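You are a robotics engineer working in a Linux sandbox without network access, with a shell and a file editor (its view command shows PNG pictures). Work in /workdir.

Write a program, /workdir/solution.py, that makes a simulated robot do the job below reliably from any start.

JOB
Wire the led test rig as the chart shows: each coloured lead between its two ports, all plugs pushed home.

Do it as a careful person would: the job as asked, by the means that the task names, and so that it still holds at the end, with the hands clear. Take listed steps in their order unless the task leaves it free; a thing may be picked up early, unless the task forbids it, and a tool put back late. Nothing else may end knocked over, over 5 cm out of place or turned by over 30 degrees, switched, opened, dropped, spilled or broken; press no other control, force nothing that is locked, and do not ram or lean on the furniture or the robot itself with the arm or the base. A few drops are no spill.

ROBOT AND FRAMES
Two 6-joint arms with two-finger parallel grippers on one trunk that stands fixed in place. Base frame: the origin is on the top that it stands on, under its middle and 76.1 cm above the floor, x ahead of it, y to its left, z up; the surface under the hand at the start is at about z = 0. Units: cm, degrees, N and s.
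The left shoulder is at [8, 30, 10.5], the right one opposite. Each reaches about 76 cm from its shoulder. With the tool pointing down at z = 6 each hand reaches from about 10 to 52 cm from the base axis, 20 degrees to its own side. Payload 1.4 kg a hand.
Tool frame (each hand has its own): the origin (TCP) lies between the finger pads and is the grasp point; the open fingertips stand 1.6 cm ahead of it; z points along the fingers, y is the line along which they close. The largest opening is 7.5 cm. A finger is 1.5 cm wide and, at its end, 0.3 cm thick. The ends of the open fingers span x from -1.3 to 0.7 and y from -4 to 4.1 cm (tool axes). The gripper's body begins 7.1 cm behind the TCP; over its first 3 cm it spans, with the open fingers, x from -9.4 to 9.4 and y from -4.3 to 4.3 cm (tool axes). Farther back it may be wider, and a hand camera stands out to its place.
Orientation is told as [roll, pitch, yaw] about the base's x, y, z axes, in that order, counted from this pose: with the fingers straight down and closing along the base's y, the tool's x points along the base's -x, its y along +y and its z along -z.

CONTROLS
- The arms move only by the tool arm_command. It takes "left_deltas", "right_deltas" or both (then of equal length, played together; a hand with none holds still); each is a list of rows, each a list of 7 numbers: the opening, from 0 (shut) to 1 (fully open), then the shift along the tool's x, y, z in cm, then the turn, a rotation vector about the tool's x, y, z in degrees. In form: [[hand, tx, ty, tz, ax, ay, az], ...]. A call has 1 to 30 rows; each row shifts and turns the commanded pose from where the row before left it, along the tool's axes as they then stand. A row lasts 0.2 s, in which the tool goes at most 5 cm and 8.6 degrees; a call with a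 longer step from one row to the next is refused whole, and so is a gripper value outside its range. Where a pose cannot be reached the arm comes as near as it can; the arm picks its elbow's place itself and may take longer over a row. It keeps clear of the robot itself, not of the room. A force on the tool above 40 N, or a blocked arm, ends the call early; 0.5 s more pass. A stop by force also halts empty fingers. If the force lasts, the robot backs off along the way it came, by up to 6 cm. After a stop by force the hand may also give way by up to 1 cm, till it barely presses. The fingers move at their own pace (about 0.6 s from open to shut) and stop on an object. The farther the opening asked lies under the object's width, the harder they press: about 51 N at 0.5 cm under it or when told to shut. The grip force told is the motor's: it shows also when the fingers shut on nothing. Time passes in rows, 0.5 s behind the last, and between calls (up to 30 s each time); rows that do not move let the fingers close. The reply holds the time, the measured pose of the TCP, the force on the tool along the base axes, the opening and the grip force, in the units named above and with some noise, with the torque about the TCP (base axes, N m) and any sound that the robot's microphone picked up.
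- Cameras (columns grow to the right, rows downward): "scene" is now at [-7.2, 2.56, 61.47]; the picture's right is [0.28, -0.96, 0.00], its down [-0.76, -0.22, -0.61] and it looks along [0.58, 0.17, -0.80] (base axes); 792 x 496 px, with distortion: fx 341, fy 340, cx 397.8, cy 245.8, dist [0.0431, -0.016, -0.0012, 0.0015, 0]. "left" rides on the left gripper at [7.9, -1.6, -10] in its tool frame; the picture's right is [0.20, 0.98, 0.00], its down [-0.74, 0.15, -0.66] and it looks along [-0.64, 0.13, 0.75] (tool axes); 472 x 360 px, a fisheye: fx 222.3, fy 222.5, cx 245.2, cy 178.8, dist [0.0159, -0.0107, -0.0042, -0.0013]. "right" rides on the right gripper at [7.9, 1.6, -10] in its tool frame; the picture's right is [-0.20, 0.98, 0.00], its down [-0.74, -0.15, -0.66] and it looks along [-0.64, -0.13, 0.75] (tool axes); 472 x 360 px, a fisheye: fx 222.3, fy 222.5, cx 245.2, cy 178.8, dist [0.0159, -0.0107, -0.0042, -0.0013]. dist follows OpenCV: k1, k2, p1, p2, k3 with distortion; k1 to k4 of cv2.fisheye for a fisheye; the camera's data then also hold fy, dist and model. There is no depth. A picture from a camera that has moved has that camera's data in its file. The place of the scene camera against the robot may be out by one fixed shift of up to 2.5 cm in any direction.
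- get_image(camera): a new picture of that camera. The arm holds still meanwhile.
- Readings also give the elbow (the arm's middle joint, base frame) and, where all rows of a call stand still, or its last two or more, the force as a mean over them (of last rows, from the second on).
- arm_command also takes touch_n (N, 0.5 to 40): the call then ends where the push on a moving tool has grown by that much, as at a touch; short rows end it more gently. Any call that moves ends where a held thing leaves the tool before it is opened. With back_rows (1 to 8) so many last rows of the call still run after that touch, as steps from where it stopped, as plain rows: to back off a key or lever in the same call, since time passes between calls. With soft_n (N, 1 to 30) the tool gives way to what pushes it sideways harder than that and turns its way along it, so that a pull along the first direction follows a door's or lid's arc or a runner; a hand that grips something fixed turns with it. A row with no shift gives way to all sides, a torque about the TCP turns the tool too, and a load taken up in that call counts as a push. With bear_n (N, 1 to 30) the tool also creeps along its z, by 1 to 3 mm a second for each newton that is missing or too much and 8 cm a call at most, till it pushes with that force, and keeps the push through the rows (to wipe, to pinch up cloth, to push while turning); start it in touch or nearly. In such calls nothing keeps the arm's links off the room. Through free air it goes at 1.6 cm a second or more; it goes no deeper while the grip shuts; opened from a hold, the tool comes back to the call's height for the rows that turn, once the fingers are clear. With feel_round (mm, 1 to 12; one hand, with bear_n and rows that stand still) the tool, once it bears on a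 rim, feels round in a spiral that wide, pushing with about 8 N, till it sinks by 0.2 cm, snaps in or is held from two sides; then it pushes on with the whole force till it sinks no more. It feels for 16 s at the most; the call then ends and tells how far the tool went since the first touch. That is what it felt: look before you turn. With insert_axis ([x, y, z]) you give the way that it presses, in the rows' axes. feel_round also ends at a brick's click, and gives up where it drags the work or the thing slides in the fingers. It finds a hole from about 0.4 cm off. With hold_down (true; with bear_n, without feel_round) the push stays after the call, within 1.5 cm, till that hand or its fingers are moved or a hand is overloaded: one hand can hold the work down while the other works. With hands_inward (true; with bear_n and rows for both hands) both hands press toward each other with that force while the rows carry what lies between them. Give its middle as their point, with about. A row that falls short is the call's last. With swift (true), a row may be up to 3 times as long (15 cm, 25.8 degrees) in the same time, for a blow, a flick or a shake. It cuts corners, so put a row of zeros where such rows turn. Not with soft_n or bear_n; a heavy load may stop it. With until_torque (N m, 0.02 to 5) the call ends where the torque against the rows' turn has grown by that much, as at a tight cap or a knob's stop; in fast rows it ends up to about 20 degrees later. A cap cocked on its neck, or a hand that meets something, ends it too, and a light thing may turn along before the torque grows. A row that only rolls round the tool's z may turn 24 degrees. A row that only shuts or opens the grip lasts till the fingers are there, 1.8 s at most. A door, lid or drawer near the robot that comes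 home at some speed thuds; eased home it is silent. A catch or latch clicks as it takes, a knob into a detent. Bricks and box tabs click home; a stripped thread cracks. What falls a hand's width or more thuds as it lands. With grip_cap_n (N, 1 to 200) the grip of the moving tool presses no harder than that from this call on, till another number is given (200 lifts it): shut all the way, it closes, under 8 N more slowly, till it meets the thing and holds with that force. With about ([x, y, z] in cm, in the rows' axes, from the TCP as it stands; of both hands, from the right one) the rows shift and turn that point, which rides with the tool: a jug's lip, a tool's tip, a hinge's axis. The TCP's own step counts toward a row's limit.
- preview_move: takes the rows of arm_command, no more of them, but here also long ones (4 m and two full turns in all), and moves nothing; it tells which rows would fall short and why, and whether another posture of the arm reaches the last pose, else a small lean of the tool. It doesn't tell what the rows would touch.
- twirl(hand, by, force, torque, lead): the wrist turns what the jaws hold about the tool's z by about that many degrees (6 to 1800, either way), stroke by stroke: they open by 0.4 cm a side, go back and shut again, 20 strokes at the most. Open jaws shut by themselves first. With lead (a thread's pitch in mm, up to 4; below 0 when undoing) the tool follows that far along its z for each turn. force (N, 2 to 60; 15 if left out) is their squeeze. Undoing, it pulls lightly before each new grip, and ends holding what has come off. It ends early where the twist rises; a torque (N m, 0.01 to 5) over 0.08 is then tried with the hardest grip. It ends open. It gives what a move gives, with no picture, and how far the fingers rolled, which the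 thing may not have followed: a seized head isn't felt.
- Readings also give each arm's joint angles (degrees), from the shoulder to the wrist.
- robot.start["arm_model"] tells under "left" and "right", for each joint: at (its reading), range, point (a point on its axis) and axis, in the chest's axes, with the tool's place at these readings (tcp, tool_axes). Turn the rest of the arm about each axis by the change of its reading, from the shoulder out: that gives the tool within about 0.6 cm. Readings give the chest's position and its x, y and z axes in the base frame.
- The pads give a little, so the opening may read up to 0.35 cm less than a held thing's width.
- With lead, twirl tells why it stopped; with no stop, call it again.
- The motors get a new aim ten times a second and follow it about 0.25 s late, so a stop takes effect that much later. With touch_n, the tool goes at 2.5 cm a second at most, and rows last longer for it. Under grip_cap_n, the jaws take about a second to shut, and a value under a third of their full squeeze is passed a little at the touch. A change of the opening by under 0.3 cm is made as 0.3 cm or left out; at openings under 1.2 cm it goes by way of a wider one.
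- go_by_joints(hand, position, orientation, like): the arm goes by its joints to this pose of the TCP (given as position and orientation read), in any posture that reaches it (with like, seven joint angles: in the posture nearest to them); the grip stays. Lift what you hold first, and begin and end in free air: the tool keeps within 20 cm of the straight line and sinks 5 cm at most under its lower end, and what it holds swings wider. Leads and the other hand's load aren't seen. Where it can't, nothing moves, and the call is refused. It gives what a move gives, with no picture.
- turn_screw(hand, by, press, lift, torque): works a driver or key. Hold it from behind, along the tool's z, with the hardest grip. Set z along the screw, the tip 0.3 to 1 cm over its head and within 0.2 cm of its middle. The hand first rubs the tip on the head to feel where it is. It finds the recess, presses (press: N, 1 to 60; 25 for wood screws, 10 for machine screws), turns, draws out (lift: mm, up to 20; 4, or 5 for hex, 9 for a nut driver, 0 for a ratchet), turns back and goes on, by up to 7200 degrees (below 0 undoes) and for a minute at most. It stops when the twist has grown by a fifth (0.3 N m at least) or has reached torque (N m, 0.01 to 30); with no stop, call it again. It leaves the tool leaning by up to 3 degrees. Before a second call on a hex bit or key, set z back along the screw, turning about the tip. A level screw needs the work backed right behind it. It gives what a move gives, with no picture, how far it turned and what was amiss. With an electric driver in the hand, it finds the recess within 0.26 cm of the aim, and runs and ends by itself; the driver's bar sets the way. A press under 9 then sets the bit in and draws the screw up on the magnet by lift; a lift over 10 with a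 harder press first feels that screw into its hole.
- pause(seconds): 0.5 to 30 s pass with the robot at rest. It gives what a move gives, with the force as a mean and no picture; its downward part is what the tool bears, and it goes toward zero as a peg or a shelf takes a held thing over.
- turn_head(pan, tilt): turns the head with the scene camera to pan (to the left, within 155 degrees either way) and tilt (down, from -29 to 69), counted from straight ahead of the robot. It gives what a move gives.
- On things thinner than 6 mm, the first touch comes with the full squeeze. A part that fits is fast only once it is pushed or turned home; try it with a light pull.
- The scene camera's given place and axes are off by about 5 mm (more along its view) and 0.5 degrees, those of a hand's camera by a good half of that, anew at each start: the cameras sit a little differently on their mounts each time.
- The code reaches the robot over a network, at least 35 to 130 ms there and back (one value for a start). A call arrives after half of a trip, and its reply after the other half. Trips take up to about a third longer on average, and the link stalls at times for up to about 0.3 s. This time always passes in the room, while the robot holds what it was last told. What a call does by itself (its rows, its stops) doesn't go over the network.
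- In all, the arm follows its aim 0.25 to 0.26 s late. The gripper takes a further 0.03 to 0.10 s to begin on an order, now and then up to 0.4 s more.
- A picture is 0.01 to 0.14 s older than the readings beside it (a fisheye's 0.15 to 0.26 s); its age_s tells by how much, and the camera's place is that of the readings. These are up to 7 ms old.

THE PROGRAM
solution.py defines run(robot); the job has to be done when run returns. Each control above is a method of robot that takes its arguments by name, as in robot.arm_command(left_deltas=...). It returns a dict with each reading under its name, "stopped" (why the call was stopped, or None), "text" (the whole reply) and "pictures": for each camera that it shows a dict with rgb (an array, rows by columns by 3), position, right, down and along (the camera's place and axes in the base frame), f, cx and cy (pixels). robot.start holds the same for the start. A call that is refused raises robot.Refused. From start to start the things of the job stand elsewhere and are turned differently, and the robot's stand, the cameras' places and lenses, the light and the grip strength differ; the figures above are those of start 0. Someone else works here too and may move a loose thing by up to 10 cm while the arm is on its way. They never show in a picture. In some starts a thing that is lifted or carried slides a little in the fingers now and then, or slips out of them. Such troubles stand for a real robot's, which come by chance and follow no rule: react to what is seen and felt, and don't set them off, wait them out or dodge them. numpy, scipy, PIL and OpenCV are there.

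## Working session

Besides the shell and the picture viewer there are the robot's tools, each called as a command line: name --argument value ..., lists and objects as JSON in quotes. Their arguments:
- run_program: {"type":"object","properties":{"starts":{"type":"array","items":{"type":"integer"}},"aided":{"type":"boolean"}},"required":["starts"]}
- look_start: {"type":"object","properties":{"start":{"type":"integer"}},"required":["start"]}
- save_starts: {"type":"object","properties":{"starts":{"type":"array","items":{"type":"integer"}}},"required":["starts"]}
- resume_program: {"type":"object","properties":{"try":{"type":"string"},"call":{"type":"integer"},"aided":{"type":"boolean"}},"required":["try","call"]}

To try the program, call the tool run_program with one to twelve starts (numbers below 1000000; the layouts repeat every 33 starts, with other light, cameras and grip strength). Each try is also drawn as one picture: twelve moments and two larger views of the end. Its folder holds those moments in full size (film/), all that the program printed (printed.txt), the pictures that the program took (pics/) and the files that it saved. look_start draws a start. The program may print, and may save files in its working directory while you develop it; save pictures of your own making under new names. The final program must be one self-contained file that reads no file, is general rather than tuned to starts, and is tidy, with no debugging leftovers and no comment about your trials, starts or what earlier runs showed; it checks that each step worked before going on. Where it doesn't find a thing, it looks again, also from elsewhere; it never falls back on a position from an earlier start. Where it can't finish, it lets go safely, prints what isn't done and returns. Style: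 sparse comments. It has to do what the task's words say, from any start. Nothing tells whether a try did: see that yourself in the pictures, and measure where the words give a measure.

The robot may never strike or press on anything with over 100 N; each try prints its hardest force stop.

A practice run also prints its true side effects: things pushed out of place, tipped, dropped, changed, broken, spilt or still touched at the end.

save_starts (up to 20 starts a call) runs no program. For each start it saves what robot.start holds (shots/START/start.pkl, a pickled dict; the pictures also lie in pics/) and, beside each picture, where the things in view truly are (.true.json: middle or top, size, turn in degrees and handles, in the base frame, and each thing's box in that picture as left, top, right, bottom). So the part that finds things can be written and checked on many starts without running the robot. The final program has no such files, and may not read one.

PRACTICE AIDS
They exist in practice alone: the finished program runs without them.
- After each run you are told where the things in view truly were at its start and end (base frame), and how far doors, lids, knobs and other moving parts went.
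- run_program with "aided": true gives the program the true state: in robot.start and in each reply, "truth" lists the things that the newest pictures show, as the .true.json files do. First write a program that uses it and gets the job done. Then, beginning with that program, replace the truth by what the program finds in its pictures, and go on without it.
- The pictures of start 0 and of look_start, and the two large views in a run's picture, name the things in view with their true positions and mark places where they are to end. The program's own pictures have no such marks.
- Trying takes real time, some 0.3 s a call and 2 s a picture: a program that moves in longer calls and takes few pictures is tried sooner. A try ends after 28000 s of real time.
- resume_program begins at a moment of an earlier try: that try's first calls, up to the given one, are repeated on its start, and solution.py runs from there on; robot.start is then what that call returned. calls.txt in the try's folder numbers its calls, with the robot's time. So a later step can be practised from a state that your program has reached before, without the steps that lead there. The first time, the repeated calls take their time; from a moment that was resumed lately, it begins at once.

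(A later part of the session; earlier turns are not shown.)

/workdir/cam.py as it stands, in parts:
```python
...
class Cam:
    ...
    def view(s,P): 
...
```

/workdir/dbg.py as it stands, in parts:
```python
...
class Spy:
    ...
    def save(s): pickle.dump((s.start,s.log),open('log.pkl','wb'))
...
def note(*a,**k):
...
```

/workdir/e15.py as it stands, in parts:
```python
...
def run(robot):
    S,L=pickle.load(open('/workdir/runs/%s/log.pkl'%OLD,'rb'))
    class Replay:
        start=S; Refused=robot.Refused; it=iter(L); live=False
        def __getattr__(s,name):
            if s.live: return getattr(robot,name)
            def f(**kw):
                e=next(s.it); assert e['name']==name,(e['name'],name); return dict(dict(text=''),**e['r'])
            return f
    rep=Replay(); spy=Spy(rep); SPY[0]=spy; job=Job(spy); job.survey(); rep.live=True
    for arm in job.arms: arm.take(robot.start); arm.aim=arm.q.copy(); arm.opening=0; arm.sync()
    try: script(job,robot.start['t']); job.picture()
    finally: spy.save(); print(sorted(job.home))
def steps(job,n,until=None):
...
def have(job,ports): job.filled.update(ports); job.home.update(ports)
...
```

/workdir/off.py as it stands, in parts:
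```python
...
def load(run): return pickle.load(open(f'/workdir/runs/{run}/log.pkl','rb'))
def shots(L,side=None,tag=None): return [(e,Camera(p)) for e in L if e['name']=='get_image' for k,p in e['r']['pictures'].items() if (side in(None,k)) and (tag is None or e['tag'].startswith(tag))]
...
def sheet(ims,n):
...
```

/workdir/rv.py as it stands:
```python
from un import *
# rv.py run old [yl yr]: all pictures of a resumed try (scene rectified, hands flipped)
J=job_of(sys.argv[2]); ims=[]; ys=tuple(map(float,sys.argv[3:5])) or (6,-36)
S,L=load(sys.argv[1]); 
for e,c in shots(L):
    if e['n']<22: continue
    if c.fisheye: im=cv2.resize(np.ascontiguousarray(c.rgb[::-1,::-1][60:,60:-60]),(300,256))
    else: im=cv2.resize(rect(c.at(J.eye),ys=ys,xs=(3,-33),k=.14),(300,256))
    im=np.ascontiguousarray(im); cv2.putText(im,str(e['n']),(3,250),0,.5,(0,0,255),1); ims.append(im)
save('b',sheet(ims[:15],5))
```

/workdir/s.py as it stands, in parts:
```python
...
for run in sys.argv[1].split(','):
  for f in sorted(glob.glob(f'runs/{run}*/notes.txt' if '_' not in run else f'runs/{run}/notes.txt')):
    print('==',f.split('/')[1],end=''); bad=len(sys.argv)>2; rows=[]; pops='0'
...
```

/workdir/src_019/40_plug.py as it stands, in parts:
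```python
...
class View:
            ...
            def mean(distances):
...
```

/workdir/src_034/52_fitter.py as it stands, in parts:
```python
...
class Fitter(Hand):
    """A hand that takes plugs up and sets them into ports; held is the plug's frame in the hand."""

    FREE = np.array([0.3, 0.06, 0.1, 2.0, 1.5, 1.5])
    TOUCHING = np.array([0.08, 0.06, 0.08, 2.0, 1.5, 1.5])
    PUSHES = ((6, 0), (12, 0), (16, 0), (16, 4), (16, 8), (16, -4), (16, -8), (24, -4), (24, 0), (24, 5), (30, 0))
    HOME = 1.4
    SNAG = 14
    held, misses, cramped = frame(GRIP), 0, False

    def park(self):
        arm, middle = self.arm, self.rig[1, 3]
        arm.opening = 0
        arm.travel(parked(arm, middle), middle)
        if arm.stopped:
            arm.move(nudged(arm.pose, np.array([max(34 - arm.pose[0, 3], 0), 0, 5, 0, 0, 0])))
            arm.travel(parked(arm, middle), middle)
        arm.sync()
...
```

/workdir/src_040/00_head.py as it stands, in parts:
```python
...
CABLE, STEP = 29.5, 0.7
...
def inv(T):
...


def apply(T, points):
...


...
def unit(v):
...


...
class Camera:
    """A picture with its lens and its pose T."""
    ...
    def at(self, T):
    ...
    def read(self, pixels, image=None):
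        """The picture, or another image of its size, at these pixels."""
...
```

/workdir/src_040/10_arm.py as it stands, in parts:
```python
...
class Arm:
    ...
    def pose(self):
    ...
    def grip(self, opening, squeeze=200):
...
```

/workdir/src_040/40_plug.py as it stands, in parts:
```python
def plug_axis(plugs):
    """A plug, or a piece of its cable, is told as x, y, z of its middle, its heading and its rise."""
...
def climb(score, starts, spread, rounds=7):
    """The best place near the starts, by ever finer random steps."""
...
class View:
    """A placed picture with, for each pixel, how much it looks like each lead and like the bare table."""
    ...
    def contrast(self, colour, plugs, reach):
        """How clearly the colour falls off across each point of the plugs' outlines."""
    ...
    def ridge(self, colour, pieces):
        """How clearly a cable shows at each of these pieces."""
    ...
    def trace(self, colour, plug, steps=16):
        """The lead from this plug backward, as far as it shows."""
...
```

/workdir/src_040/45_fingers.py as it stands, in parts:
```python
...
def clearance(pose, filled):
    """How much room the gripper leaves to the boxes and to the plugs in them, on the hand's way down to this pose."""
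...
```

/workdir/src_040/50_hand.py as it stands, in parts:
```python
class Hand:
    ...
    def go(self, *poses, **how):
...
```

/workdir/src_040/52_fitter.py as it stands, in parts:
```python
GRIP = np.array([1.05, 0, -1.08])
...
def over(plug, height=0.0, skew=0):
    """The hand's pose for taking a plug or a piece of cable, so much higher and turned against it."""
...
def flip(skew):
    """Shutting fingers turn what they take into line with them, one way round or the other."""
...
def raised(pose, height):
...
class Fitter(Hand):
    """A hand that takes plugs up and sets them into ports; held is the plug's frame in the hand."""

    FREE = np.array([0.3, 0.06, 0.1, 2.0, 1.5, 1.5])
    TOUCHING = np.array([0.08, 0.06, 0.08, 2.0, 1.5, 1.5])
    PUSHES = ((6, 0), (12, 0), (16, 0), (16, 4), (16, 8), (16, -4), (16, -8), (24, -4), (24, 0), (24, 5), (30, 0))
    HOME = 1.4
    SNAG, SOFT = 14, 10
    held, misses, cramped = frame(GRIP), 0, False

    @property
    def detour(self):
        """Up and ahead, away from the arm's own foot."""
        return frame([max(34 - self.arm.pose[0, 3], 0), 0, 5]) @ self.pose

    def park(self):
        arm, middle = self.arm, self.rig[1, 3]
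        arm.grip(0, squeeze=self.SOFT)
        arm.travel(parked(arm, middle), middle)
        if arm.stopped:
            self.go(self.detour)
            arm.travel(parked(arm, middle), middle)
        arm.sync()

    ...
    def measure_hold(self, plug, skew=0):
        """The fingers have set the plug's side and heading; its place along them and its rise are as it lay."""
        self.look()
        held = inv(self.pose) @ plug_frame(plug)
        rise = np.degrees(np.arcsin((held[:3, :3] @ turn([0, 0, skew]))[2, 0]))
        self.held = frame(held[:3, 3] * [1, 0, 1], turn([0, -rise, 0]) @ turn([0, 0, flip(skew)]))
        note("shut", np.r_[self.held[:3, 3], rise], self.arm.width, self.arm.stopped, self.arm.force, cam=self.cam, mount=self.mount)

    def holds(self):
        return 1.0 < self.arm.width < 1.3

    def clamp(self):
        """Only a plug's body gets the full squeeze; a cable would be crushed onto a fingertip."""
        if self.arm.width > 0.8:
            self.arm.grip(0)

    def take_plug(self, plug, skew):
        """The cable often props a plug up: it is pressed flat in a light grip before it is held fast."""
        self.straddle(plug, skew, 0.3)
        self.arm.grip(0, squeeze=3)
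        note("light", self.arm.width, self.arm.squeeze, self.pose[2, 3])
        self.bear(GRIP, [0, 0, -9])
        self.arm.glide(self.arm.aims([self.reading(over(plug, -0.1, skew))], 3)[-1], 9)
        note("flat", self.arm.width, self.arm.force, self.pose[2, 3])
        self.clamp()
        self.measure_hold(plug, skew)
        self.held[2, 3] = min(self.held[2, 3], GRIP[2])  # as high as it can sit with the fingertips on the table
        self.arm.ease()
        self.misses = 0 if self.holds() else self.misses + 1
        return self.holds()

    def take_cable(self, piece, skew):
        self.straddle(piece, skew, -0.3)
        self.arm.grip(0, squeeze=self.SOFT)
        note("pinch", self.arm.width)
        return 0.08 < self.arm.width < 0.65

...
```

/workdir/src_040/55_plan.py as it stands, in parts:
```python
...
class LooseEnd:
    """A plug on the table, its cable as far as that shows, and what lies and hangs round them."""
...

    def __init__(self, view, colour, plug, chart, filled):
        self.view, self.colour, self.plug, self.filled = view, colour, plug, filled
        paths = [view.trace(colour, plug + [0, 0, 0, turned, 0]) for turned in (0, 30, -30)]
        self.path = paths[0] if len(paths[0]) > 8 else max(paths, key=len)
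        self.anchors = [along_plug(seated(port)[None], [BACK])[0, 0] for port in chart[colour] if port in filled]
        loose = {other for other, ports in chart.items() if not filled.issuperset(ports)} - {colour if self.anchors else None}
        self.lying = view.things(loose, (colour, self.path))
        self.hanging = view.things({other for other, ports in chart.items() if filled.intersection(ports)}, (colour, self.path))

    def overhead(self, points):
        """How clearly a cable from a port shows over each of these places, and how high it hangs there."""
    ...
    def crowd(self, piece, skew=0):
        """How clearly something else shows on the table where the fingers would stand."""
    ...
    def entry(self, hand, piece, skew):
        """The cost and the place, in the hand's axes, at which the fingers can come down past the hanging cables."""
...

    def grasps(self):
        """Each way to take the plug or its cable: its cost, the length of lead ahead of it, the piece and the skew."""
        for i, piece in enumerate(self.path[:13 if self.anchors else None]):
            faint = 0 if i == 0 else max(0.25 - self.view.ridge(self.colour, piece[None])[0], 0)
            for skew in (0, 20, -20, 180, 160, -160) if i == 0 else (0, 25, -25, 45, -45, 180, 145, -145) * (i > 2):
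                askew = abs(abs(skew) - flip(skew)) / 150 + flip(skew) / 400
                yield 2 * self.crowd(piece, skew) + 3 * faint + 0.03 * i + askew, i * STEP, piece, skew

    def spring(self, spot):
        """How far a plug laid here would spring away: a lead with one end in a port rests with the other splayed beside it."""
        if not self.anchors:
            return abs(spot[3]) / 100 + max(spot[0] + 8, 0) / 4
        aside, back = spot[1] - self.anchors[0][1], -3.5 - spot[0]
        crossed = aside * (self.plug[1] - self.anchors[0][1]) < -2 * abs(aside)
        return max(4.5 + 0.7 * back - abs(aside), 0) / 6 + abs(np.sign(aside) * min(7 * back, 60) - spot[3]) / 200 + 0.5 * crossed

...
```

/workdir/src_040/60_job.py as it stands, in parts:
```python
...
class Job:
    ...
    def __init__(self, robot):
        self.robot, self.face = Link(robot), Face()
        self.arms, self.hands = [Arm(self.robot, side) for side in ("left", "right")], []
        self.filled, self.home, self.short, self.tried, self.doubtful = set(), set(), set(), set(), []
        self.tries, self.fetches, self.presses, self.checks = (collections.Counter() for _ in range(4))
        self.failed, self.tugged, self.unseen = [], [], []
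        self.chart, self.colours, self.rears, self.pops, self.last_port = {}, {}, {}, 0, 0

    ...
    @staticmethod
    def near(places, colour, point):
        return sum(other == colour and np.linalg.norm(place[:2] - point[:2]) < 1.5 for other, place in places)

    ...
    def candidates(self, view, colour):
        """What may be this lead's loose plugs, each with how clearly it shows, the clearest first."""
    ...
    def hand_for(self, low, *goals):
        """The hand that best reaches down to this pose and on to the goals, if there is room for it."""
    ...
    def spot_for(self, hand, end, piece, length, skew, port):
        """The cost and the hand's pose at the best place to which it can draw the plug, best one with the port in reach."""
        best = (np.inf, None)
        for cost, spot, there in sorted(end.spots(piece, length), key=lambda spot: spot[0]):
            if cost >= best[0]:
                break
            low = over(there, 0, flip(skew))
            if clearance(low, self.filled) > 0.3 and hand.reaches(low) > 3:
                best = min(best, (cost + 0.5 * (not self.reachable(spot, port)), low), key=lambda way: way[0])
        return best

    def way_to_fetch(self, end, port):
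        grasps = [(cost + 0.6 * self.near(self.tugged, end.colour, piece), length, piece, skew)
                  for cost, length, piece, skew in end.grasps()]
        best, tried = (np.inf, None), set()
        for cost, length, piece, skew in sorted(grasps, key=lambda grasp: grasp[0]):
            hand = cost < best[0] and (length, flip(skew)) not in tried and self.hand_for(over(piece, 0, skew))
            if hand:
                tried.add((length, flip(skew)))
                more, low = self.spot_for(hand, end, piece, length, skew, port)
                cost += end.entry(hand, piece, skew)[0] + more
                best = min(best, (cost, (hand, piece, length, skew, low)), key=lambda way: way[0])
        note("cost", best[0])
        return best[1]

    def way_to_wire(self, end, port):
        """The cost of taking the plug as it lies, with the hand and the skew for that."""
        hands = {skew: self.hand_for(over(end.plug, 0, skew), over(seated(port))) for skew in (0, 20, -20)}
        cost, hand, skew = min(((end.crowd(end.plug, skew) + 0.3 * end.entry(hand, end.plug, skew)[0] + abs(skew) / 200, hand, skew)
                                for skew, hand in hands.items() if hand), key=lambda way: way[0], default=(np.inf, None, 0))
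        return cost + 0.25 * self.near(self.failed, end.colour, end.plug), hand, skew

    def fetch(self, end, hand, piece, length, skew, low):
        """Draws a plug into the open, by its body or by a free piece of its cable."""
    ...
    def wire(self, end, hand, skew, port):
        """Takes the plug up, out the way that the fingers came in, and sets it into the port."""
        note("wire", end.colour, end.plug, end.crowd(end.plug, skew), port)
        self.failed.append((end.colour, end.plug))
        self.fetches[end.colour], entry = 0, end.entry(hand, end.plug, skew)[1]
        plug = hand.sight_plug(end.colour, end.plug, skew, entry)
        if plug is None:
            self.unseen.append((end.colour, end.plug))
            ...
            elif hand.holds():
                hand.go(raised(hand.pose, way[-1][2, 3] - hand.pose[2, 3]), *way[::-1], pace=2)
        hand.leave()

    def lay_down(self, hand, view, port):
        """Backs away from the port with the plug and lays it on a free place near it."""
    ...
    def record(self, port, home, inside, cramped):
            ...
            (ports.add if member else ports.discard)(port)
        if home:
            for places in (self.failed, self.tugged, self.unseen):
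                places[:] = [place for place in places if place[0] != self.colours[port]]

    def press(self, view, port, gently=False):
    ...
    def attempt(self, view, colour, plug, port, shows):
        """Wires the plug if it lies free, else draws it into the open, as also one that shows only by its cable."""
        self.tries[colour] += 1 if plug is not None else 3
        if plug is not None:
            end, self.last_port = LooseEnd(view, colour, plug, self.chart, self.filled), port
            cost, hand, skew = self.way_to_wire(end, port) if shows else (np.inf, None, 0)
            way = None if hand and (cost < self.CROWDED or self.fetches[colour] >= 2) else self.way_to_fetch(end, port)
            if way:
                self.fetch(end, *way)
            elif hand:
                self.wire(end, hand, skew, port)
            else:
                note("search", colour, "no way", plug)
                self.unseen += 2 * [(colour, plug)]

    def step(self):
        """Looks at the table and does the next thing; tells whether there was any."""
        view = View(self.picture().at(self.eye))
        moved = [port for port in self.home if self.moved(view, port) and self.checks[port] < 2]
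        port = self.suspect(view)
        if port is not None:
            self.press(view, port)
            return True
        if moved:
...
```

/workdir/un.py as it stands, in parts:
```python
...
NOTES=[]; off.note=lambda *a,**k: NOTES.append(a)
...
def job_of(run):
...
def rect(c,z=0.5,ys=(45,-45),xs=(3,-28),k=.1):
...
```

```bash
cd /workdir && python3 - <<'E'
import re
def sub(f,a,b):
    s=open(f).read(); assert s.count(a)==1,(f,a,s.count(a)); open(f,'w').write(s.replace(a,b))
F='src/52_fitter.py'
sub(F,'''    SNAG, SOFT = 14, 10
''','''    SNAG = 14
    PINCH, CLAMP = 0.15, 0.5  # the fingers never shut fully: that would crush a cable onto a fingertip
''')
sub(F,"        arm.grip(0, squeeze=self.SOFT)\n        arm.travel","        arm.grip(self.PINCH)\n        note(\"parks\", arm.width, arm.squeeze)\n        arm.travel")
sub(F,'''    def clamp(self):
        """Only a plug's body gets the full squeeze; a cable would be crushed onto a fingertip."""
        if self.arm.width > 0.8:
            self.arm.grip(0)

''','')
sub(F,"self.arm.grip(0, squeeze=3)","self.arm.grip(self.CLAMP, squeeze=3)")
sub(F,'''        self.clamp()
        self.measure_hold(plug, skew)''','''        self.arm.grip(self.CLAMP)
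        self.measure_hold(plug, skew)''')
sub(F,'''        self.arm.grip(0, squeeze=self.SOFT)
        note("pinch", self.arm.width)
        return 0.08 < self.arm.width < 0.65''','''        self.arm.grip(self.PINCH)
        note("pinch", self.arm.width, self.arm.squeeze)
        return self.arm.squeeze > 3 and self.arm.width < 0.65''')
sub(F,'''        self.arm.grip(0, squeeze=self.SOFT)
        self.clamp()
''','''        self.arm.grip(self.CLAMP)
''')
sub(F,'self.arm.width, self.arm.stopped, self.arm.force, cam=self.cam','self.arm.width, self.arm.stopped, self.arm.force, self.arm.squeeze, cam=self.cam')
P='src/55_plan.py'
sub(P,"def __init__(self, view, colour, plug, chart, filled):","def __init__(self, view, colour, plug, chart, filled, steps=16):")
sub(P,"view.trace(colour, plug + [0, 0, 0, turned, 0]) for","view.trace(colour, plug + [0, 0, 0, turned, 0], steps) for")
sub(P,'''    def grasps(self):
        """Each way to take the plug or its cable: its cost, the length of lead ahead of it, the piece and the skew."""
        for i, piece in enumerate(self.path[:13 if self.anchors else None]):
            faint = 0 if i == 0 else max(0.25 - self.view.ridge(self.colour, piece[None])[0], 0)
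            for skew in (0, 20, -20, 180, 160, -160) if i == 0 else (0, 25, -25, 45, -45, 180, 145, -145) * (i > 2):
                askew = abs(abs(skew) - flip(skew)) / 150 + flip(skew) / 400
                yield 2 * self.crowd(piece, skew) + 3 * faint + 0.03 * i + askew, i * STEP, piece, skew
''','''    def grasps(self, first, last):
        """Each way to take the lead by one of these pieces, the plug being piece 0: its cost, the piece's number and the skew."""
        for i, piece in list(enumerate(self.path))[first:last]:
            faint = 0 if i == 0 else max(0.25 - self.view.ridge(self.colour, piece[None])[0], 0)
            for skew in (0, 20, -20, 180, 160, -160) if i == 0 else (0, 25, -25, 45, -45, 180, 145, -145) * (i > 2):
                askew = abs(abs(skew) - flip(skew)) / 150 + flip(skew) / 400
                yield 2 * self.crowd(piece, skew) + 3 * faint + 0.03 * i + askew, i, skew
''')
J='src/60_job.py'
sub(J,'''        grasps = [(cost + 0.6 * self.near(self.tugged, end.colour, piece), length, piece, skew)
                  for cost, length, piece, skew in end.grasps()]
        best, tried = (np.inf, None), set()
        for cost, length, piece, skew in sorted(grasps, key=lambda grasp: grasp[0]):
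''','''        best, tried = (np.inf, None), set()
        for cost, i, skew in self.grasps(end, 0, 13 if end.anchors else None):
            length, piece = i * STEP, end.path[i]
''')
sub(J,'''    def way_to_fetch(self, end, port):
''','''    def grasps(self, end, first, last):
        """The ways to take a lead, the best first; a piece that was tugged in vain counts for less."""
        return sorted((cost + 0.6 * self.near(self.tugged, end.colour, end.path[i]), i, skew) for cost, i, skew in end.grasps(first, last))

    def way_to_fetch(self, end, port):
''')
sub(J,'''    def way_to_wire(self, end, port):
''','''    def way_to_untangle(self, end):
        """A lead that is caught round another is drawn backward along itself, by a piece beyond the crossing."""
        best, crowds = (np.inf, None), [end.crowd(piece) for piece in end.path]
        for cost, i, skew in self.grasps(end, 10, min(len(end.path) - 7, 21)):
            piece, there = end.path[i], end.path[:i + 11][-1]
            low = over(np.r_[there[:3], piece[3] + np.clip(there[3] - piece[3], -20, 20), 0], 0, flip(skew))
            cost += 2 * max(crowds[i:i + 11])
            hand = cost < best[0] and clearance(low, self.filled) > 0.3 and self.hand_for(over(piece, 0, skew), low)
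            if hand:
                best = min(best, (cost + end.entry(hand, piece, skew)[0], (hand, piece, i * STEP, skew, low)), key=lambda way: way[0])
        note("cost", best[0], "untangle")
        return best[1]

    def way_to_wire(self, end, port):
''')
sub(J,'''        cost, hand, skew = min(((end.crowd(end.plug, skew) + 0.3 * end.entry(hand, end.plug, skew)[0] + abs(skew) / 200, hand, skew)
                                for skew, hand in hands.items() if hand), key=lambda way: way[0], default=(np.inf, None, 0))
''','''        cost, hand, skew = min(((end.crowd(end.plug, skew) + 0.3 * end.entry(hand, end.plug, skew)[0] + abs(skew) / 200
                                 + 0.15 * self.missed[port, skew], hand, skew)
                                for skew, hand in hands.items() if hand), key=lambda way: way[0], default=(np.inf, None, 0))
''')
sub(J,'''                hand.go(raised(hand.pose, way[-1][2, 3] - hand.pose[2, 3]), *way[::-1], pace=2)
''','''                hand.go(raised(hand.pose, way[-1][2, 3] - hand.pose[2, 3]), *way[::-1], pace=2)
        else:
            self.missed[port, skew] += 1
''')
sub(J,"self.tries, self.fetches, self.presses, self.checks = (collections.Counter() for _ in range(4))","self.tries, self.fetches, self.missed, self.presses, self.checks = (collections.Counter() for _ in range(5))")
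sub(J,"self.failed, self.tugged, self.unseen = [], [], []","self.failed, self.tugged, self.unseen, self.lay = [], [], [], []")
sub(J,"for places in (self.failed, self.tugged, self.unseen):","for places in (self.failed, self.tugged, self.unseen, self.lay):")
sub(J,'''    def near(places, colour, point):
        return sum(other == colour and np.linalg.norm(place[:2] - point[:2]) < 1.5 for other, place in places)''','''    def near(places, colour, point, within=1.5):
        return sum(other == colour and np.linalg.norm(place[:2] - point[:2]) < within for other, place in places)''')
sub(J,'''        """Wires the plug if it lies free, else draws it into the open, as also one that shows only by its cable."""
        self.tries[colour] += 1 if plug is not None else 3
        if plug is not None:
            end, self.last_port = LooseEnd(view, colour, plug, self.chart, self.filled), port
            cost, hand, skew = self.way_to_wire(end, port) if shows else (np.inf, None, 0)
            way = None if hand and (cost < self.CROWDED or self.fetches[colour] >= 2) else self.way_to_fetch(end, port)
            if way:
                self.fetch(end, *way)
            elif hand:
                self.wire(end, hand, skew, port)
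            else:
                note("search", colour, "no way", plug)
                self.unseen += 2 * [(colour, plug)]
''','''        """Wires the plug if it lies free, else draws it into the open, as also one that shows only by its cable."""
        self.tries[colour] += 1 if plug is not None else 3
        if plug is None:
            return
        self.lay.append((colour, plug))
        self.last_port = port
        if self.near(self.lay, colour, plug, 2.5) % 3 == 0:
            end = LooseEnd(view, colour, plug, self.chart, self.filled, 30)
            way = self.way_to_untangle(end)
            if way:
                return self.fetch(end, *way)
        end = LooseEnd(view, colour, plug, self.chart, self.filled)
        cost, hand, skew = self.way_to_wire(end, port) if shows else (np.inf, None, 0)
        way = None if hand and (cost < self.CROWDED or self.fetches[colour] >= 2) else self.way_to_fetch(end, port)
        if way:
            self.fetch(end, *way)
        elif hand:
            self.wire(end, hand, skew, port)
        else:
            note("search", colour, "no way", plug)
            self.unseen += 2 * [(colour, plug)]
''')
E
cat > x1.py <<'E'
OLD='040_start6009'
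def script(job,t):
    have(job,{0,2,6,9,12}); job.lay+=2*[('green',np.array([-4.8,-13.5]))]
    steps(job,4,8)
E
sed -i "s/e=next(s.it); assert e\['name'\]==name,(e\['name'\],name)/e=next(s.it); assert e['name']==name,(e['name'],name)/; s/arm.opening=0; arm.sync()/arm.opening=0.15; arm.sync()/" e15.py
./build.sh x1.py e15.py; cat > t43.py <<'E'
from un import *
import time
S,L=load('040_start6009'); J=job_of('040_start6009')
for n,filled in ((275,{0,2,6,9,12}),(329,{0,2,6,9,12}),(679,set(range(14))-{8}),(891,set(range(14))-{8})):
    e,c=min(shots(L,'scene'),key=lambda s:abs(s[0]['n']-n)); v=View(c.at(J.eye)); J.filled.clear(); J.filled.update(filled)
    plug=J.candidates(v,'green')[0][1]; t=time.time(); end=LooseEnd(v,'green',plug,J.chart,J.filled,30); w=J.way_to_untangle(end)
    print(n,plug,len(end.path),w and (w[0].arm.side,*w[1:4],apply(w[4],GRIP)),time.time()-t)
E
python3 t43.py
```

```text
unused: ['_run', 'loose_end', 'time', 'true_near']
275 [ -4.09 -13.86   0.64 -19.74   0.  ] 33 ('right', array([-14.69, -14.1 ,   0.64,  55.26,   0.  ]), 12.6, 0, array([-15.15, -20.54,   0.64])) 0.3169989585876465
329 [ -4.8  -13.43   0.64 -18.16   0.  ] 33 ('right', array([-14.8 , -13.89,   0.64,  64.34,   0.  ]), 11.899999999999999, 0, array([-16.01, -20.42,   0.64])) 0.3159976005554199
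679 [ -5.31 -13.66   0.64 -24.17   0.  ] 33 ('right', array([-14.25, -12.88,   0.64,  58.33,   0.  ]), 10.5, 0, array([-16.29, -19.33,   0.64])) 0.3097367286682129
Traceback (most recent call last):
  File "/workdir/t43.py", line 6, in <module>
    plug=J.candidates(v,'green')[0][1]; t=time.time(); end=LooseEnd(v,'green',plug,J.chart,J.filled,30); w=J.way_to_untangle(end)
         ~~~~~~~~~~~~~~~~~~~~~~~^^^
IndexError: list index out of range
```

resume_program --try "040_start6009" --call 328 --aided true

```text
start 6009: the program ran to its end; ended at 606 s after 77 calls; force stops 0; side effects: none; picture: runs/042_start6009/film.png
truly, at the start (base frame, cm): black test lead middle [26.3, 31.5, 0.3]; black test plug middle [35.9, 36.0, 0.6], turned -77.0 degrees; black test plug middle [36.9, 31.5, 0.6], turned -77.0 degrees; red test lead middle [25.8, 20.6, 0.4]; red test plug middle [34.9, 24.8, 0.6], turned -78.0 degrees; red test plug middle [36.3, 22.7, 0.7], turned -71.0 degrees; orange test lead middle [25.5, 17.5, 0.4]; orange test plug middle [36.9, 15.5, 0.6], turned -109.0 degrees; orange test plug middle [32.8, 11.4, 0.6], turned -108.0 degrees; blue test lead middle [25.0, 3.4, 0.3]; blue test plug middle [35.1, 6.5, 0.6], turned -85.0 degrees; blue test plug middle [35.5, 1.9, 0.6], turned -85.0 degrees; yellow test lead middle [23.9, -8.5, 0.4]; yellow test plug middle [33.5, -3.9, 0.6], turned -77.0 degrees; yellow test plug middle [34.5, -8.4, 0.6], turned -77.0 degrees; green test lead middle [20.6, -12.0, 0.3]
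truly, at the end (base frame, cm): black test lead middle [26.3, 31.5, 0.3]; black test plug middle [35.9, 36.0, 0.6], turned -77.0 degrees; black test plug middle [36.9, 31.5, 0.6], turned -77.0 degrees; red test lead middle [33.5, 30.3, 2.2]; red test plug middle [43.4, 35.6, 4.0], turned -90.0 degrees; red test plug middle [43.4, 24.6, 4.0], turned -90.0 degrees; orange test lead middle [29.7, 23.7, 0.5]; orange test plug middle [36.7, 16.1, 0.7], turned -154.0 degrees; orange test plug middle [32.1, 12.9, 0.7], turned -157.0 degrees; blue test lead middle [25.0, 3.4, 0.3]; blue test plug middle [35.1, 6.5, 0.6], turned -85.0 degrees; blue test plug middle [35.5, 1.9, 0.6], turned -85.0 degrees; yellow test lead middle [34.3, -3.2, 2.0]; yellow test plug middle [43.4, 5.4, 4.0], turned -89.0 degrees; yellow test plug middle [43.4, -9.4, 4.0], turned -90.0 degrees; green test lead middle [31.9, -17.1, 1.4]
[0, 2, 6, 9, 12]
```

```bash
cd /workdir; R=$(ls -d runs/04*_start6009 | tail -1); echo $R; cut -c1-150 $R/notes.txt | grep -v -E "loose|shown|survey|stroke"; python3 rv.py $(basename $R) 040_start6009
```

```text
runs/042_start6009
11 t20 parks 0. 0.
18 t33 parks 0. 0.
23 t491 cost 1.02 untangle
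23 t491 tug green [ -4.85 -13.42   0.64 -17.76   0.  ] [-16.05 -20.4    0.64] 11.9 0 0.17
26 t497 cable green [-14.7  -13.91   0.64  64.74   0.  ] 0.69 11 0 [0 0 0]
31 t504 pinch 0.29 8.
32 t506 carry False 0.29 [ 1.9  2.6 -0.3]
33 t510 carry False 0.29 [0.4 0.6 2.4]
36 t514 parks 0.21 0.
38 t519 filled 5 0
39 t519 press yellow 9
48 t529 shut [ 0.79 -0.   -1.08  2.58] 1.16 False [-0.9 -0.6  3.6] 41.5
49 t531 push6/0 yellow 9 [ 1.39 -0.33  0.09] [-0.62 -0.44 -0.37] true [43.4 -9.4  4.1  0.  88. ] F [-11.   -2.9   0. ] 13
49 t531 lead False 6 False
50 t532 push12/0 yellow 9 [ 1.52 -0.44  0.17] [-0.7  -0.54 -0.53] true [43.4 -9.4  4.1  0.  88. ] F [-16.   -3.5  -0.3] 13
50 t532 lead False 12 False
51 t533 push16/0 yellow 9 [ 1.63 -0.5   0.25] [-0.71 -0.74 -0.62] true [43.4 -9.4  4.1  0.  88. ] F [-19.4  -2.6  -0.5] 13
51 t533 lead False 16 False
52 t534 push16/4 yellow 9 [ 1.64 -0.47  0.31] [-0.98 -2.04 -0.5 ] true [43.4 -9.4  4.   0.  89. ] F [-15.2   1.5   6.7] 13
52 t534 lead False 16 False
53 t535 eased yellow 9 [ 1.28 -0.27  0.1 ] [-0.95 -1.34 -0.1 ] true [43.4 -9.4  4.   0.  89. ] F [-1.4  0.7  1. ] 13
56 t540 parks 0.13 0.1
58 t543 filled 5 0
59 t543 wire green [ -6.16 -13.89   0.64 -11.69   0.  ] 0.14 8
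62 t549 pick green 6 [ -6.48 -13.84   0.96 -12.19 -12.36] 0.28 14 0 [ 0 -1  0]
64 t551 pick green 2 [ -6.55 -13.84   1.19 -15.09 -21.37] 0.34 10 0
69 t558 light 1.11 4.7 2.44
70 t561 flat 1.11 [-3.2  0.6 15.9] 2.21
72 t562 shut [ 0.66 -0.   -1.89 -1.2 ] 0.99 False [-1.8  0.7 15.8] 32.6
76 t568 parks 0.22 0.1
78 t572 filled 5 0
79 t572 cost 0.59
79 t572 tug green [ -5.78 -13.06   0.64  -9.59   0.  ] [-12.2  -11.34   0.64] 3.5 0 0.13
82 t580 cable green [ -9.14 -12.15   0.64 -17.09   0.  ] 0.59 22 0 [-3  0  0]
89 t590 pinch 0.34 9.3
90 t592 carry False 0.34 [ 3.7 -4.4 -0.9]
91 t596 carry False 0.34 [ 4.5 -0.4  3.3]
94 t601 parks 0.06 0.1
96 t606 filled 5 0
```

View /workdir/v/b.png

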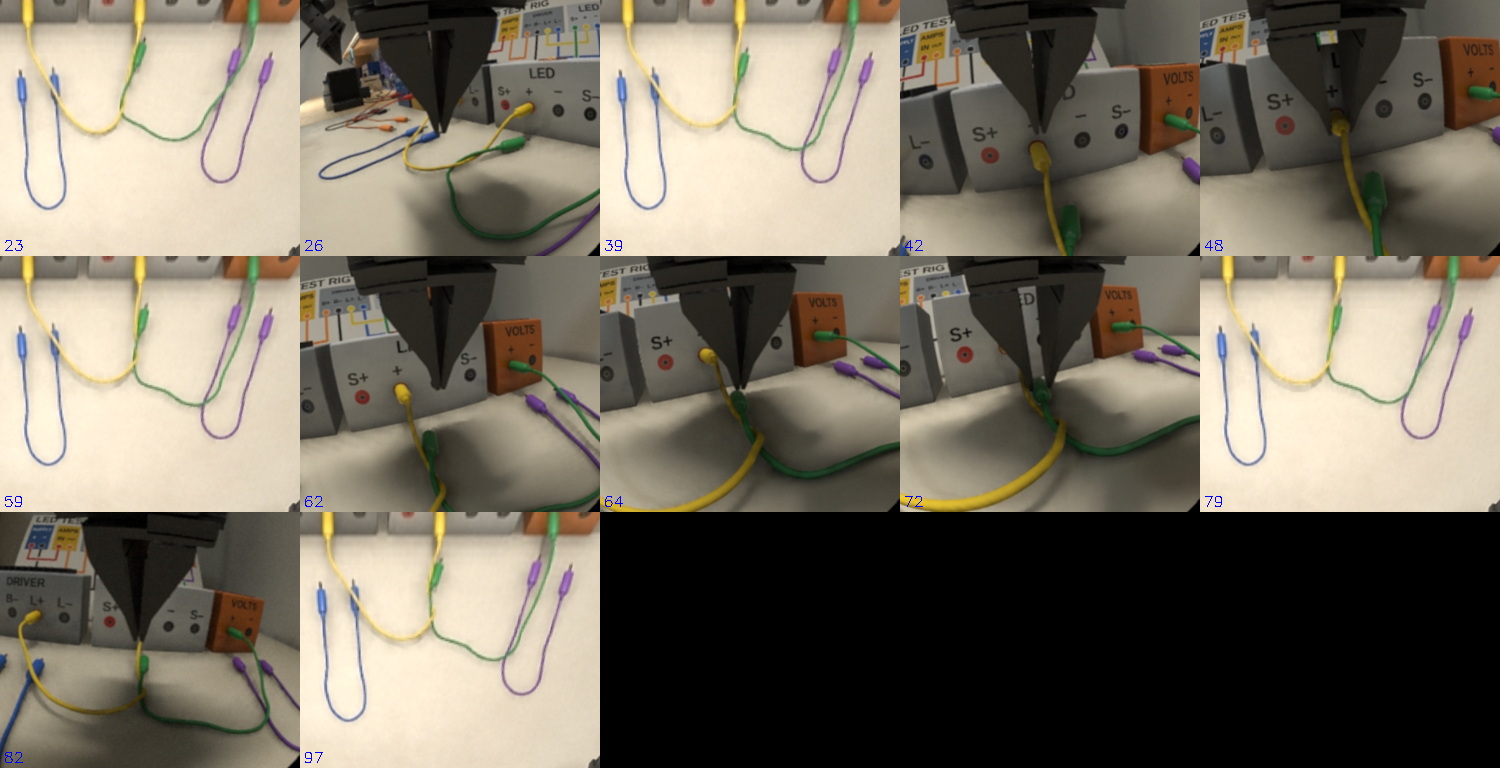

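```bash
cd /workdir; cat > t45.py <<'E'
from un import *
S,L=load('040_start6009'); print('full',sorted(round(e['r']['right_grasp_force']) for e in L if 1.1<e['r'].get('right_grip_width',0)<1.2 and e['r']['right_grasp_force']>10)[::8])
J=job_of('040_start6009')
for run,rng in (('042_start6009',(22,100)),('040_start6009',(240,330))):
  S,L=load(run)
  for e in L:
    if rng[0]<=e['n']<=rng[1] and e['name']=='get_image':
        T=[t for t in e['r'].get('truth',[]) if t['name']=='green test plug' and t['centre'][0]<43]
        if T: print(run[:3],e['n'],apply(inv(J.rig),np.array(T[0]['centre'])),T[0]['yaw']+90,T[0].get('tilt',90)-90,[a[3] for a in e.get('notes',[]) if a[0]=='pick'])
E
python3 t45.py
```

```text
full [30, 48, 49, 52, 52, 53, 53, 53, 54, 54, 55, 55, 55, 56, 56, 56, 56, 56, 56, 56, 56]
```

```bash
cd /workdir && cat > t45.py <<'E'
from un import *
J=job_of('040_start6009')
def views(run,ns):
    S,L=load(run); out=[]
    for n in ns:
        e=[e for e in L if e['n']==n][0]; k,p=list(e['r']['pictures'].items())[0]
        out.append(View(Camera(p).at(J.eye if k=='scene' else e['more']['cam'])))
    return out
def fit(V,guess,colour='green'):
    def score(P,n): return np.mean([v.contrast(colour,P,max(3.0*.7**n,1.0)).mean(1) for v in V],0)
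    return climb(score,guess,np.array([1,.5,.8,8,12]),9)
for run,ns,g in (('042_start6009',(23,26),[-5.5,-13.4,1.5,-18,-10]),('042_start6009',(59,62,64),[-6.5,-13.8,1.5,-12,-10]),('042_start6009',(59,62),[-6.5,-13.8,1.5,-12,-10]),
   ('040_start6009',(240,243,245),[-5,-15.6,1.3,-32,-15]),('040_start6009',(240,243),[-5,-15.6,1.3,-32,-15]),('040_start6009',(291,294,296),[-5.3,-14,1.3,-20,-10]),('040_start6009',(311,314,316),[-5.3,-13.6,1.3,-15,-10]),('040_start6009',(699,702,704),[-4.5,-16.2,1.3,-32,-10])):
    V=views(run,ns); p,c=fit(V,np.array(g,float)); print(run[:3],ns,p,'%.2f'%c,[round(float(v.contrast('green',p[None],1.0).mean()),2) for v in V])
E
python3 t45.py
```

```text
042 (23, 26) [ -5.16 -13.36   0.87 -14.92  -6.56] 0.48 [0.53, 0.42]
042 (59, 62, 64) [ -6.38 -13.89   1.07 -15.01 -21.68] 0.42 [0.54, 0.31, 0.4]
042 (59, 62) [ -6.34 -13.85   1.01 -12.24 -19.95] 0.45 [0.56, 0.34]
040 (240, 243, 245) [ -4.94 -15.62   1.12 -31.61 -22.54] 0.38 [0.55, 0.3, 0.27]
040 (240, 243) [ -4.87 -15.67   1.09 -29.75 -25.73] 0.44 [0.56, 0.31]
040 (291, 294, 296) [ -5.14 -14.06   0.85 -19.2  -15.24] 0.40 [0.59, 0.32, 0.29]
040 (311, 314, 316) [ -4.97 -13.65   1.03 -16.79 -21.23] 0.41 [0.53, 0.3, 0.39]
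040 (699, 702, 704) [ -4.19 -16.25   0.52 -32.1   -2.65] 0.35 [0.42, 0.32, 0.31]
```

```bash
cd /workdir && python3 - <<'E'
def sub(f,a,b):
    s=open(f).read(); assert s.count(a)==1,(f,a,s.count(a)); open(f,'w').write(s.replace(a,b))
F='src/52_fitter.py'
sub(F,'''    PINCH, CLAMP = 0.15, 0.5  # the fingers never shut fully: that would crush a cable onto a fingertip
''','''    PINCH, PROBE = 0.15, 0.5
''')
sub(F,'''    def take_plug(self, plug, skew):''','''    def clamp(self):
        """The fingers shut fully only on a plug's body; a cable would be crushed onto a fingertip."""
        if self.arm.width > 1.05:
            self.arm.grip(0)

    def take_plug(self, plug, skew):''')
sub(F,"self.arm.grip(self.CLAMP, squeeze=3)","self.arm.grip(self.PROBE, squeeze=3)")
sub(F,'''        self.arm.grip(self.CLAMP)
        self.measure_hold(plug, skew)''','''        self.clamp()
        self.measure_hold(plug, skew)''')
sub(F,'''        self.arm.grip(self.CLAMP)
        self.measure_hold(plug)''','''        self.arm.grip(self.PROBE)
        self.clamp()
        self.measure_hold(plug)''')
sub(F,"return 1.0 < self.arm.width < 1.3","return self.arm.opening == 0 and 1.0 < self.arm.width < 1.3")
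P='src/55_plan.py'
sub(P,'''    def spring(self, spot):''','''    def drawn(self, i, far):
        """This piece of the cable drawn so far backward, or as near to there as the lead's other end lets it."""
        place = self.path[i, :3] - far * plug_axis(self.path[i])
        for anchor in self.anchors:
            way = (place - anchor) * [1, 1, 0]
            place = place - unit(way) * max(np.linalg.norm(way) - (CABLE - i * STEP - 3), 0)
        return np.r_[np.clip(place[0], -24, -8), place[1:], self.path[i, 3:]]

    def spring(self, spot):''')
J='src/60_job.py'
sub(J,'''        best, crowds = (np.inf, None), [end.crowd(piece) for piece in end.path]
        for cost, i, skew in self.grasps(end, 10, min(len(end.path) - 7, 21)):
            piece, there = end.path[i], end.path[:i + 11][-1]
            low = over(np.r_[there[:3], piece[3] + np.clip(there[3] - piece[3], -20, 20), 0], 0, flip(skew))
            cost += 2 * max(crowds[i:i + 11])
            hand = cost < best[0] and clearance(low, self.filled) > 0.3 and self.hand_for(over(piece, 0, skew), low)
            if hand:
                best = min(best, (cost + end.entry(hand, piece, skew)[0], (hand, piece, i * STEP, skew, low)), key=lambda way: way[0])
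''','''        best = (np.inf, None)
        for (cost, i, skew), far in itertools.product(self.grasps(end, 10, 21), (15, 12, 9)):
            piece, there = end.path[i], end.drawn(i, far)
            low = over(there, 0, flip(skew))
            cost += 0.15 * (15 - np.linalg.norm(there - piece)) + end.overhead(np.linspace(piece[:3], there[:3], 20))[0].max()
            hand = cost < best[0] and clearance(low, self.filled) > 0.3 and self.hand_for(over(piece, 0, skew), low)
            if hand:
                best = min(best, (cost + end.entry(hand, piece, skew)[0], (hand, piece, i * STEP, skew, low)), key=lambda way: way[0])
''')
E
sed -i 's/,(891,set(range(14))-{8})//' t43.py; python3 t43.py; sed -i 's/steps(job,4,8)/job.checks[9]=2; steps(job,3,8)/' x1.py; ./build.sh x1.py e15.py
```

```text
275 [ -4.09 -13.86   0.64 -19.74   0.  ] 33 ('right', array([-14.29, -13.53,   0.64,  55.26,   0.  ]), 11.899999999999999, 0, array([-17.18, -26.43,   0.64])) 0.3925297260284424
329 [ -4.8  -13.43   0.64 -18.16   0.  ] 33 ('right', array([-14.5 , -13.26,   0.64,  64.34,   0.  ]), 11.2, 0, array([-17.92, -26.97,   0.64])) 0.391632080078125
679 [ -5.31 -13.66   0.64 -24.17   0.  ] 33 ('right', array([-14.25, -12.88,   0.64,  58.33,   0.  ]), 10.5, 0, array([-18.54, -26.06,   0.64])) 0.37481045722961426
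unused: ['_run', 'loose_end', 'time', 'true_near']
```

resume_program --try "040_start6009" --call 328 --aided true

```text
start 6009: the program ran to its end; ended at 577 s after 55 calls; force stops 0; side effects: none; picture: runs/043_start6009/film.png
truly, at the start (base frame, cm): black test lead middle [26.3, 31.5, 0.3]; black test plug middle [35.9, 36.0, 0.6], turned -77.0 degrees; black test plug middle [36.9, 31.5, 0.6], turned -77.0 degrees; red test lead middle [25.8, 20.6, 0.4]; red test plug middle [34.9, 24.8, 0.6], turned -78.0 degrees; red test plug middle [36.3, 22.7, 0.7], turned -71.0 degrees; orange test lead middle [25.5, 17.5, 0.4]; orange test plug middle [36.9, 15.5, 0.6], turned -109.0 degrees; orange test plug middle [32.8, 11.4, 0.6], turned -108.0 degrees; blue test lead middle [25.0, 3.4, 0.3]; blue test plug middle [35.1, 6.5, 0.6], turned -85.0 degrees; blue test plug middle [35.5, 1.9, 0.6], turned -85.0 degrees; yellow test lead middle [23.9, -8.5, 0.4]; yellow test plug middle [33.5, -3.9, 0.6], turned -77.0 degrees; yellow test plug middle [34.5, -8.4, 0.6], turned -77.0 degrees; green test lead middle [20.6, -12.0, 0.3]
truly, at the end (base frame, cm): black test lead middle [26.3, 31.5, 0.3]; black test plug middle [35.9, 36.0, 0.6], turned -77.0 degrees; black test plug middle [36.9, 31.5, 0.6], turned -77.0 degrees; red test lead middle [33.5, 30.3, 2.2]; red test plug middle [43.4, 35.6, 4.0], turned -90.0 degrees; red test plug middle [43.4, 24.6, 4.0], turned -90.0 degrees; orange test lead middle [29.7, 23.7, 0.5]; orange test plug middle [36.7, 16.1, 0.7], turned -154.0 degrees; orange test plug middle [32.1, 12.9, 0.7], turned -157.0 degrees; blue test lead middle [25.0, 3.4, 0.3]; blue test plug middle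 [35.1, 6.5, 0.6], turned -85.0 degrees; blue test plug middle [35.5, 1.9, 0.6], turned -85.0 degrees; yellow test lead middle [34.1, -2.8, 1.7]; yellow test plug middle [43.4, 5.4, 4.0], turned -89.0 degrees; yellow test plug middle [43.4, -9.4, 4.0], turned -89.0 degrees; green test lead middle [34.6, -14.6, 2.2]
[0, 2, 6, 8, 9, 12]
```

```bash
cd /workdir; R=$(ls -d runs/04*_start6009 | tail -1); echo $R; cut -c1-150 $R/notes.txt | grep -v -E "loose|shown|survey|stroke|aim|lead|touch"; python3 rv.py $(basename $R) 040_start6009
```

```text
runs/043_start6009
11 t20 parks 0. 0.
18 t33 parks 0. 0.
23 t491 cost 0.84 untangle
23 t491 tug green [ -4.85 -13.43   0.64 -18.08   0.  ] [-17.25 -27.58   0.64] 11.9 0 0.17
26 t498 cable green [-14.77 -13.97   0.64  64.42   0.  ] 0.67 11 0 [0 0 0]
31 t505 pinch 0.29 10.4
32 t507 carry False 0.29 [2.4 2.8 0.5]
33 t513 carry False 0.29 [-1.  -1.1  6.3]
36 t519 parks 0.18 0.
38 t523 filled 5 0
39 t523 wire green [-12.94 -16.73   0.64  51.78   0.  ] 0.25 8
42 t528 pick green 6 [-13.15 -16.64   0.77  56.81  -5.07] 0.33 18 0 [0 0 0]
44 t530 pick green 2 [-13.19 -16.63   0.76  57.05  -4.57] 0.3 10 0
48 t536 light 1.23 6.3 1.92
49 t539 flat 1.25 [-2.2 -0.6 14. ] 1.57
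51 t540 shut [ 0.83  0.   -1.11 -0.66] 1.15 False [-1.6 -1.  15.5] 56.2
53 t554 carry False 1.15 [0.4 0.3 3.7]
65 t564 felt True [0.   0.35]
66 t566 push6/0 green 8 [ 0.91 -0.15 -0.  ] [-0.47  0.06  0.12] true None F [-11.6  -2.6   2.4] 19
67 t566 push12/0 green 8 [ 1.13 -0.26  0.06] [-0.41 -0.15 -0.11] true None F [-17.   -3.3   1.1] 19
68 t568 push16/0 green 8 [ 1.63 -0.31  0.15] [ 0.15 -0.77 -0.47] true None F [-20.9  -3.6   1.9] 19
69 t569 eased green 8 [ 1.25 -0.03 -0.05] [ 0.27 -0.07  0.08] true None F [-1.   0.4  1.4] 19
72 t573 parks 0.1 0.2
74 t577 filled 6 0
```

View /workdir/v/b.png

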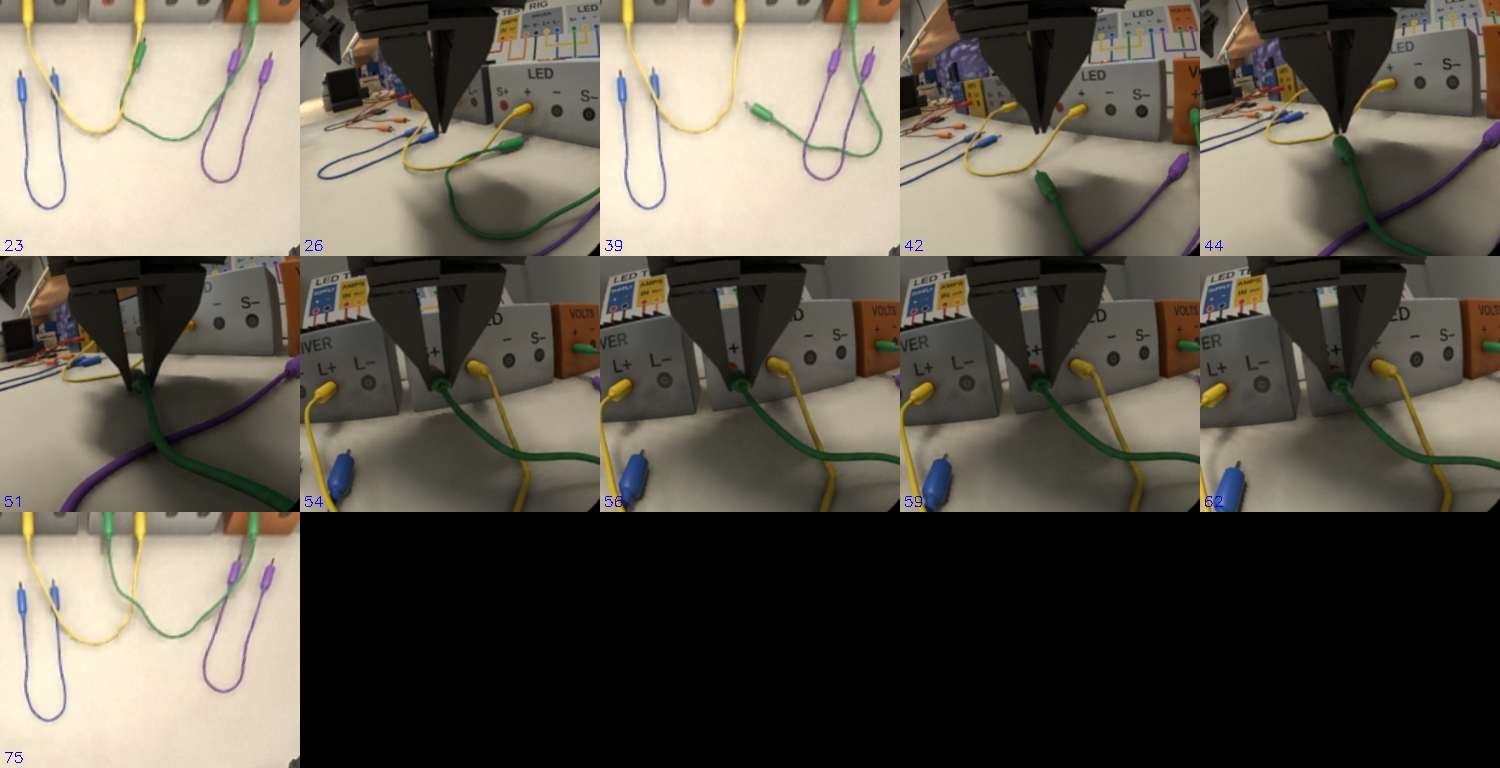

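```bash
cd /workdir; python3 - <<'E'
def sub(f,a,b):
    s=open(f).read(); assert s.count(a)==1,(f,a,s.count(a)); open(f,'w').write(s.replace(a,b))
J='src/60_job.py'
sub(J,'''            low = over(there, 0, flip(skew))
            cost += 0.15 * (15 - np.linalg.norm(there - piece)) + end.overhead(np.linspace(piece[:3], there[:3], 20))[0].max()
            hand = cost < best[0] and clearance(low, self.filled) > 0.3 and self.hand_for(over(piece, 0, skew), low)
''','''            low, gain = over(there, 0, flip(skew)), (piece - there)[:3] @ plug_axis(piece)
            cost += 0.15 * (15 - gain) + end.overhead(np.linspace(piece[:3], there[:3], 20))[0].max()
            hand = gain > 5 and cost < best[0] and clearance(low, self.filled) > 0.3 and self.hand_for(over(piece, 0, skew), low)
''')
sub(J,'''        if home:
            for places in (self.failed, self.tugged, self.unseen, self.lay):
                places[:] = [place for place in places if place[0] != self.colours[port]]
''','''        for places in (self.lay, self.failed, self.tugged, self.unseen)[:4 if home else 1]:
            places[:] = [place for place in places if place[0] != self.colours[port]]
''')
E
cat > t46.py <<'E'
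from un import *
ims=[]; k=.13
for f in sorted(glob.glob('runs/0[234]*/log.pkl')):
    run=f.split('/')[1]
    if run[:3] not in ('024','026','030','031','032','040'): continue
    txt=open(f'runs/{run}/notes.txt').read()
    if txt.count(' tug ')<2: continue
    S,L=load(run); lay=[]; J=None; filled=[]
    for e in L:
        for a in e.get('notes',[]):
            if a[0]=='shown': filled=a[2]; es=e
            if a[0]=='felt': lay=[l for l in lay if l[0]!=col]
            if a[0] in('wire','tug'):
                col=a[1]; lay.append((col,a[2]))
                if Job.near(lay,col,a[2],2.5)==3:
                    J=J or job_of(run); J.filled.clear(); J.filled.update(filled); c=Camera(es['r']['pictures']['scene']).at(J.eye)
                    end=LooseEnd(View(c),col,a[2],J.chart,J.filled,30); w=J.way_to_untangle(end); y0=a[2][1]
                    im=rect(c,ys=(y0+19.5,y0-19.5),xs=(3,-29),k=k)[:246,:299].copy(); px=lambda p:(int((y0+19.5-p[1])/k),int((3-p[0])/k))
                    cv2.circle(im,px(a[2]),12,(255,0,255),1)
                    if w: cv2.arrowedLine(im,px(w[1]),px(apply(w[4],GRIP)),(0,160,160),2)
                    cv2.putText(im,f"{run[:3]} {run[9:]}:{e['n']} {col[:3]} {NOTES[-1][1]:.1f} {w and w[3]}",(3,240),0,.5,(0,0,0),1); ims.append(im)
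print(len(ims)); save('b',sheet(ims[:20],5))
E
python3 t46.py
```

```text
15
```

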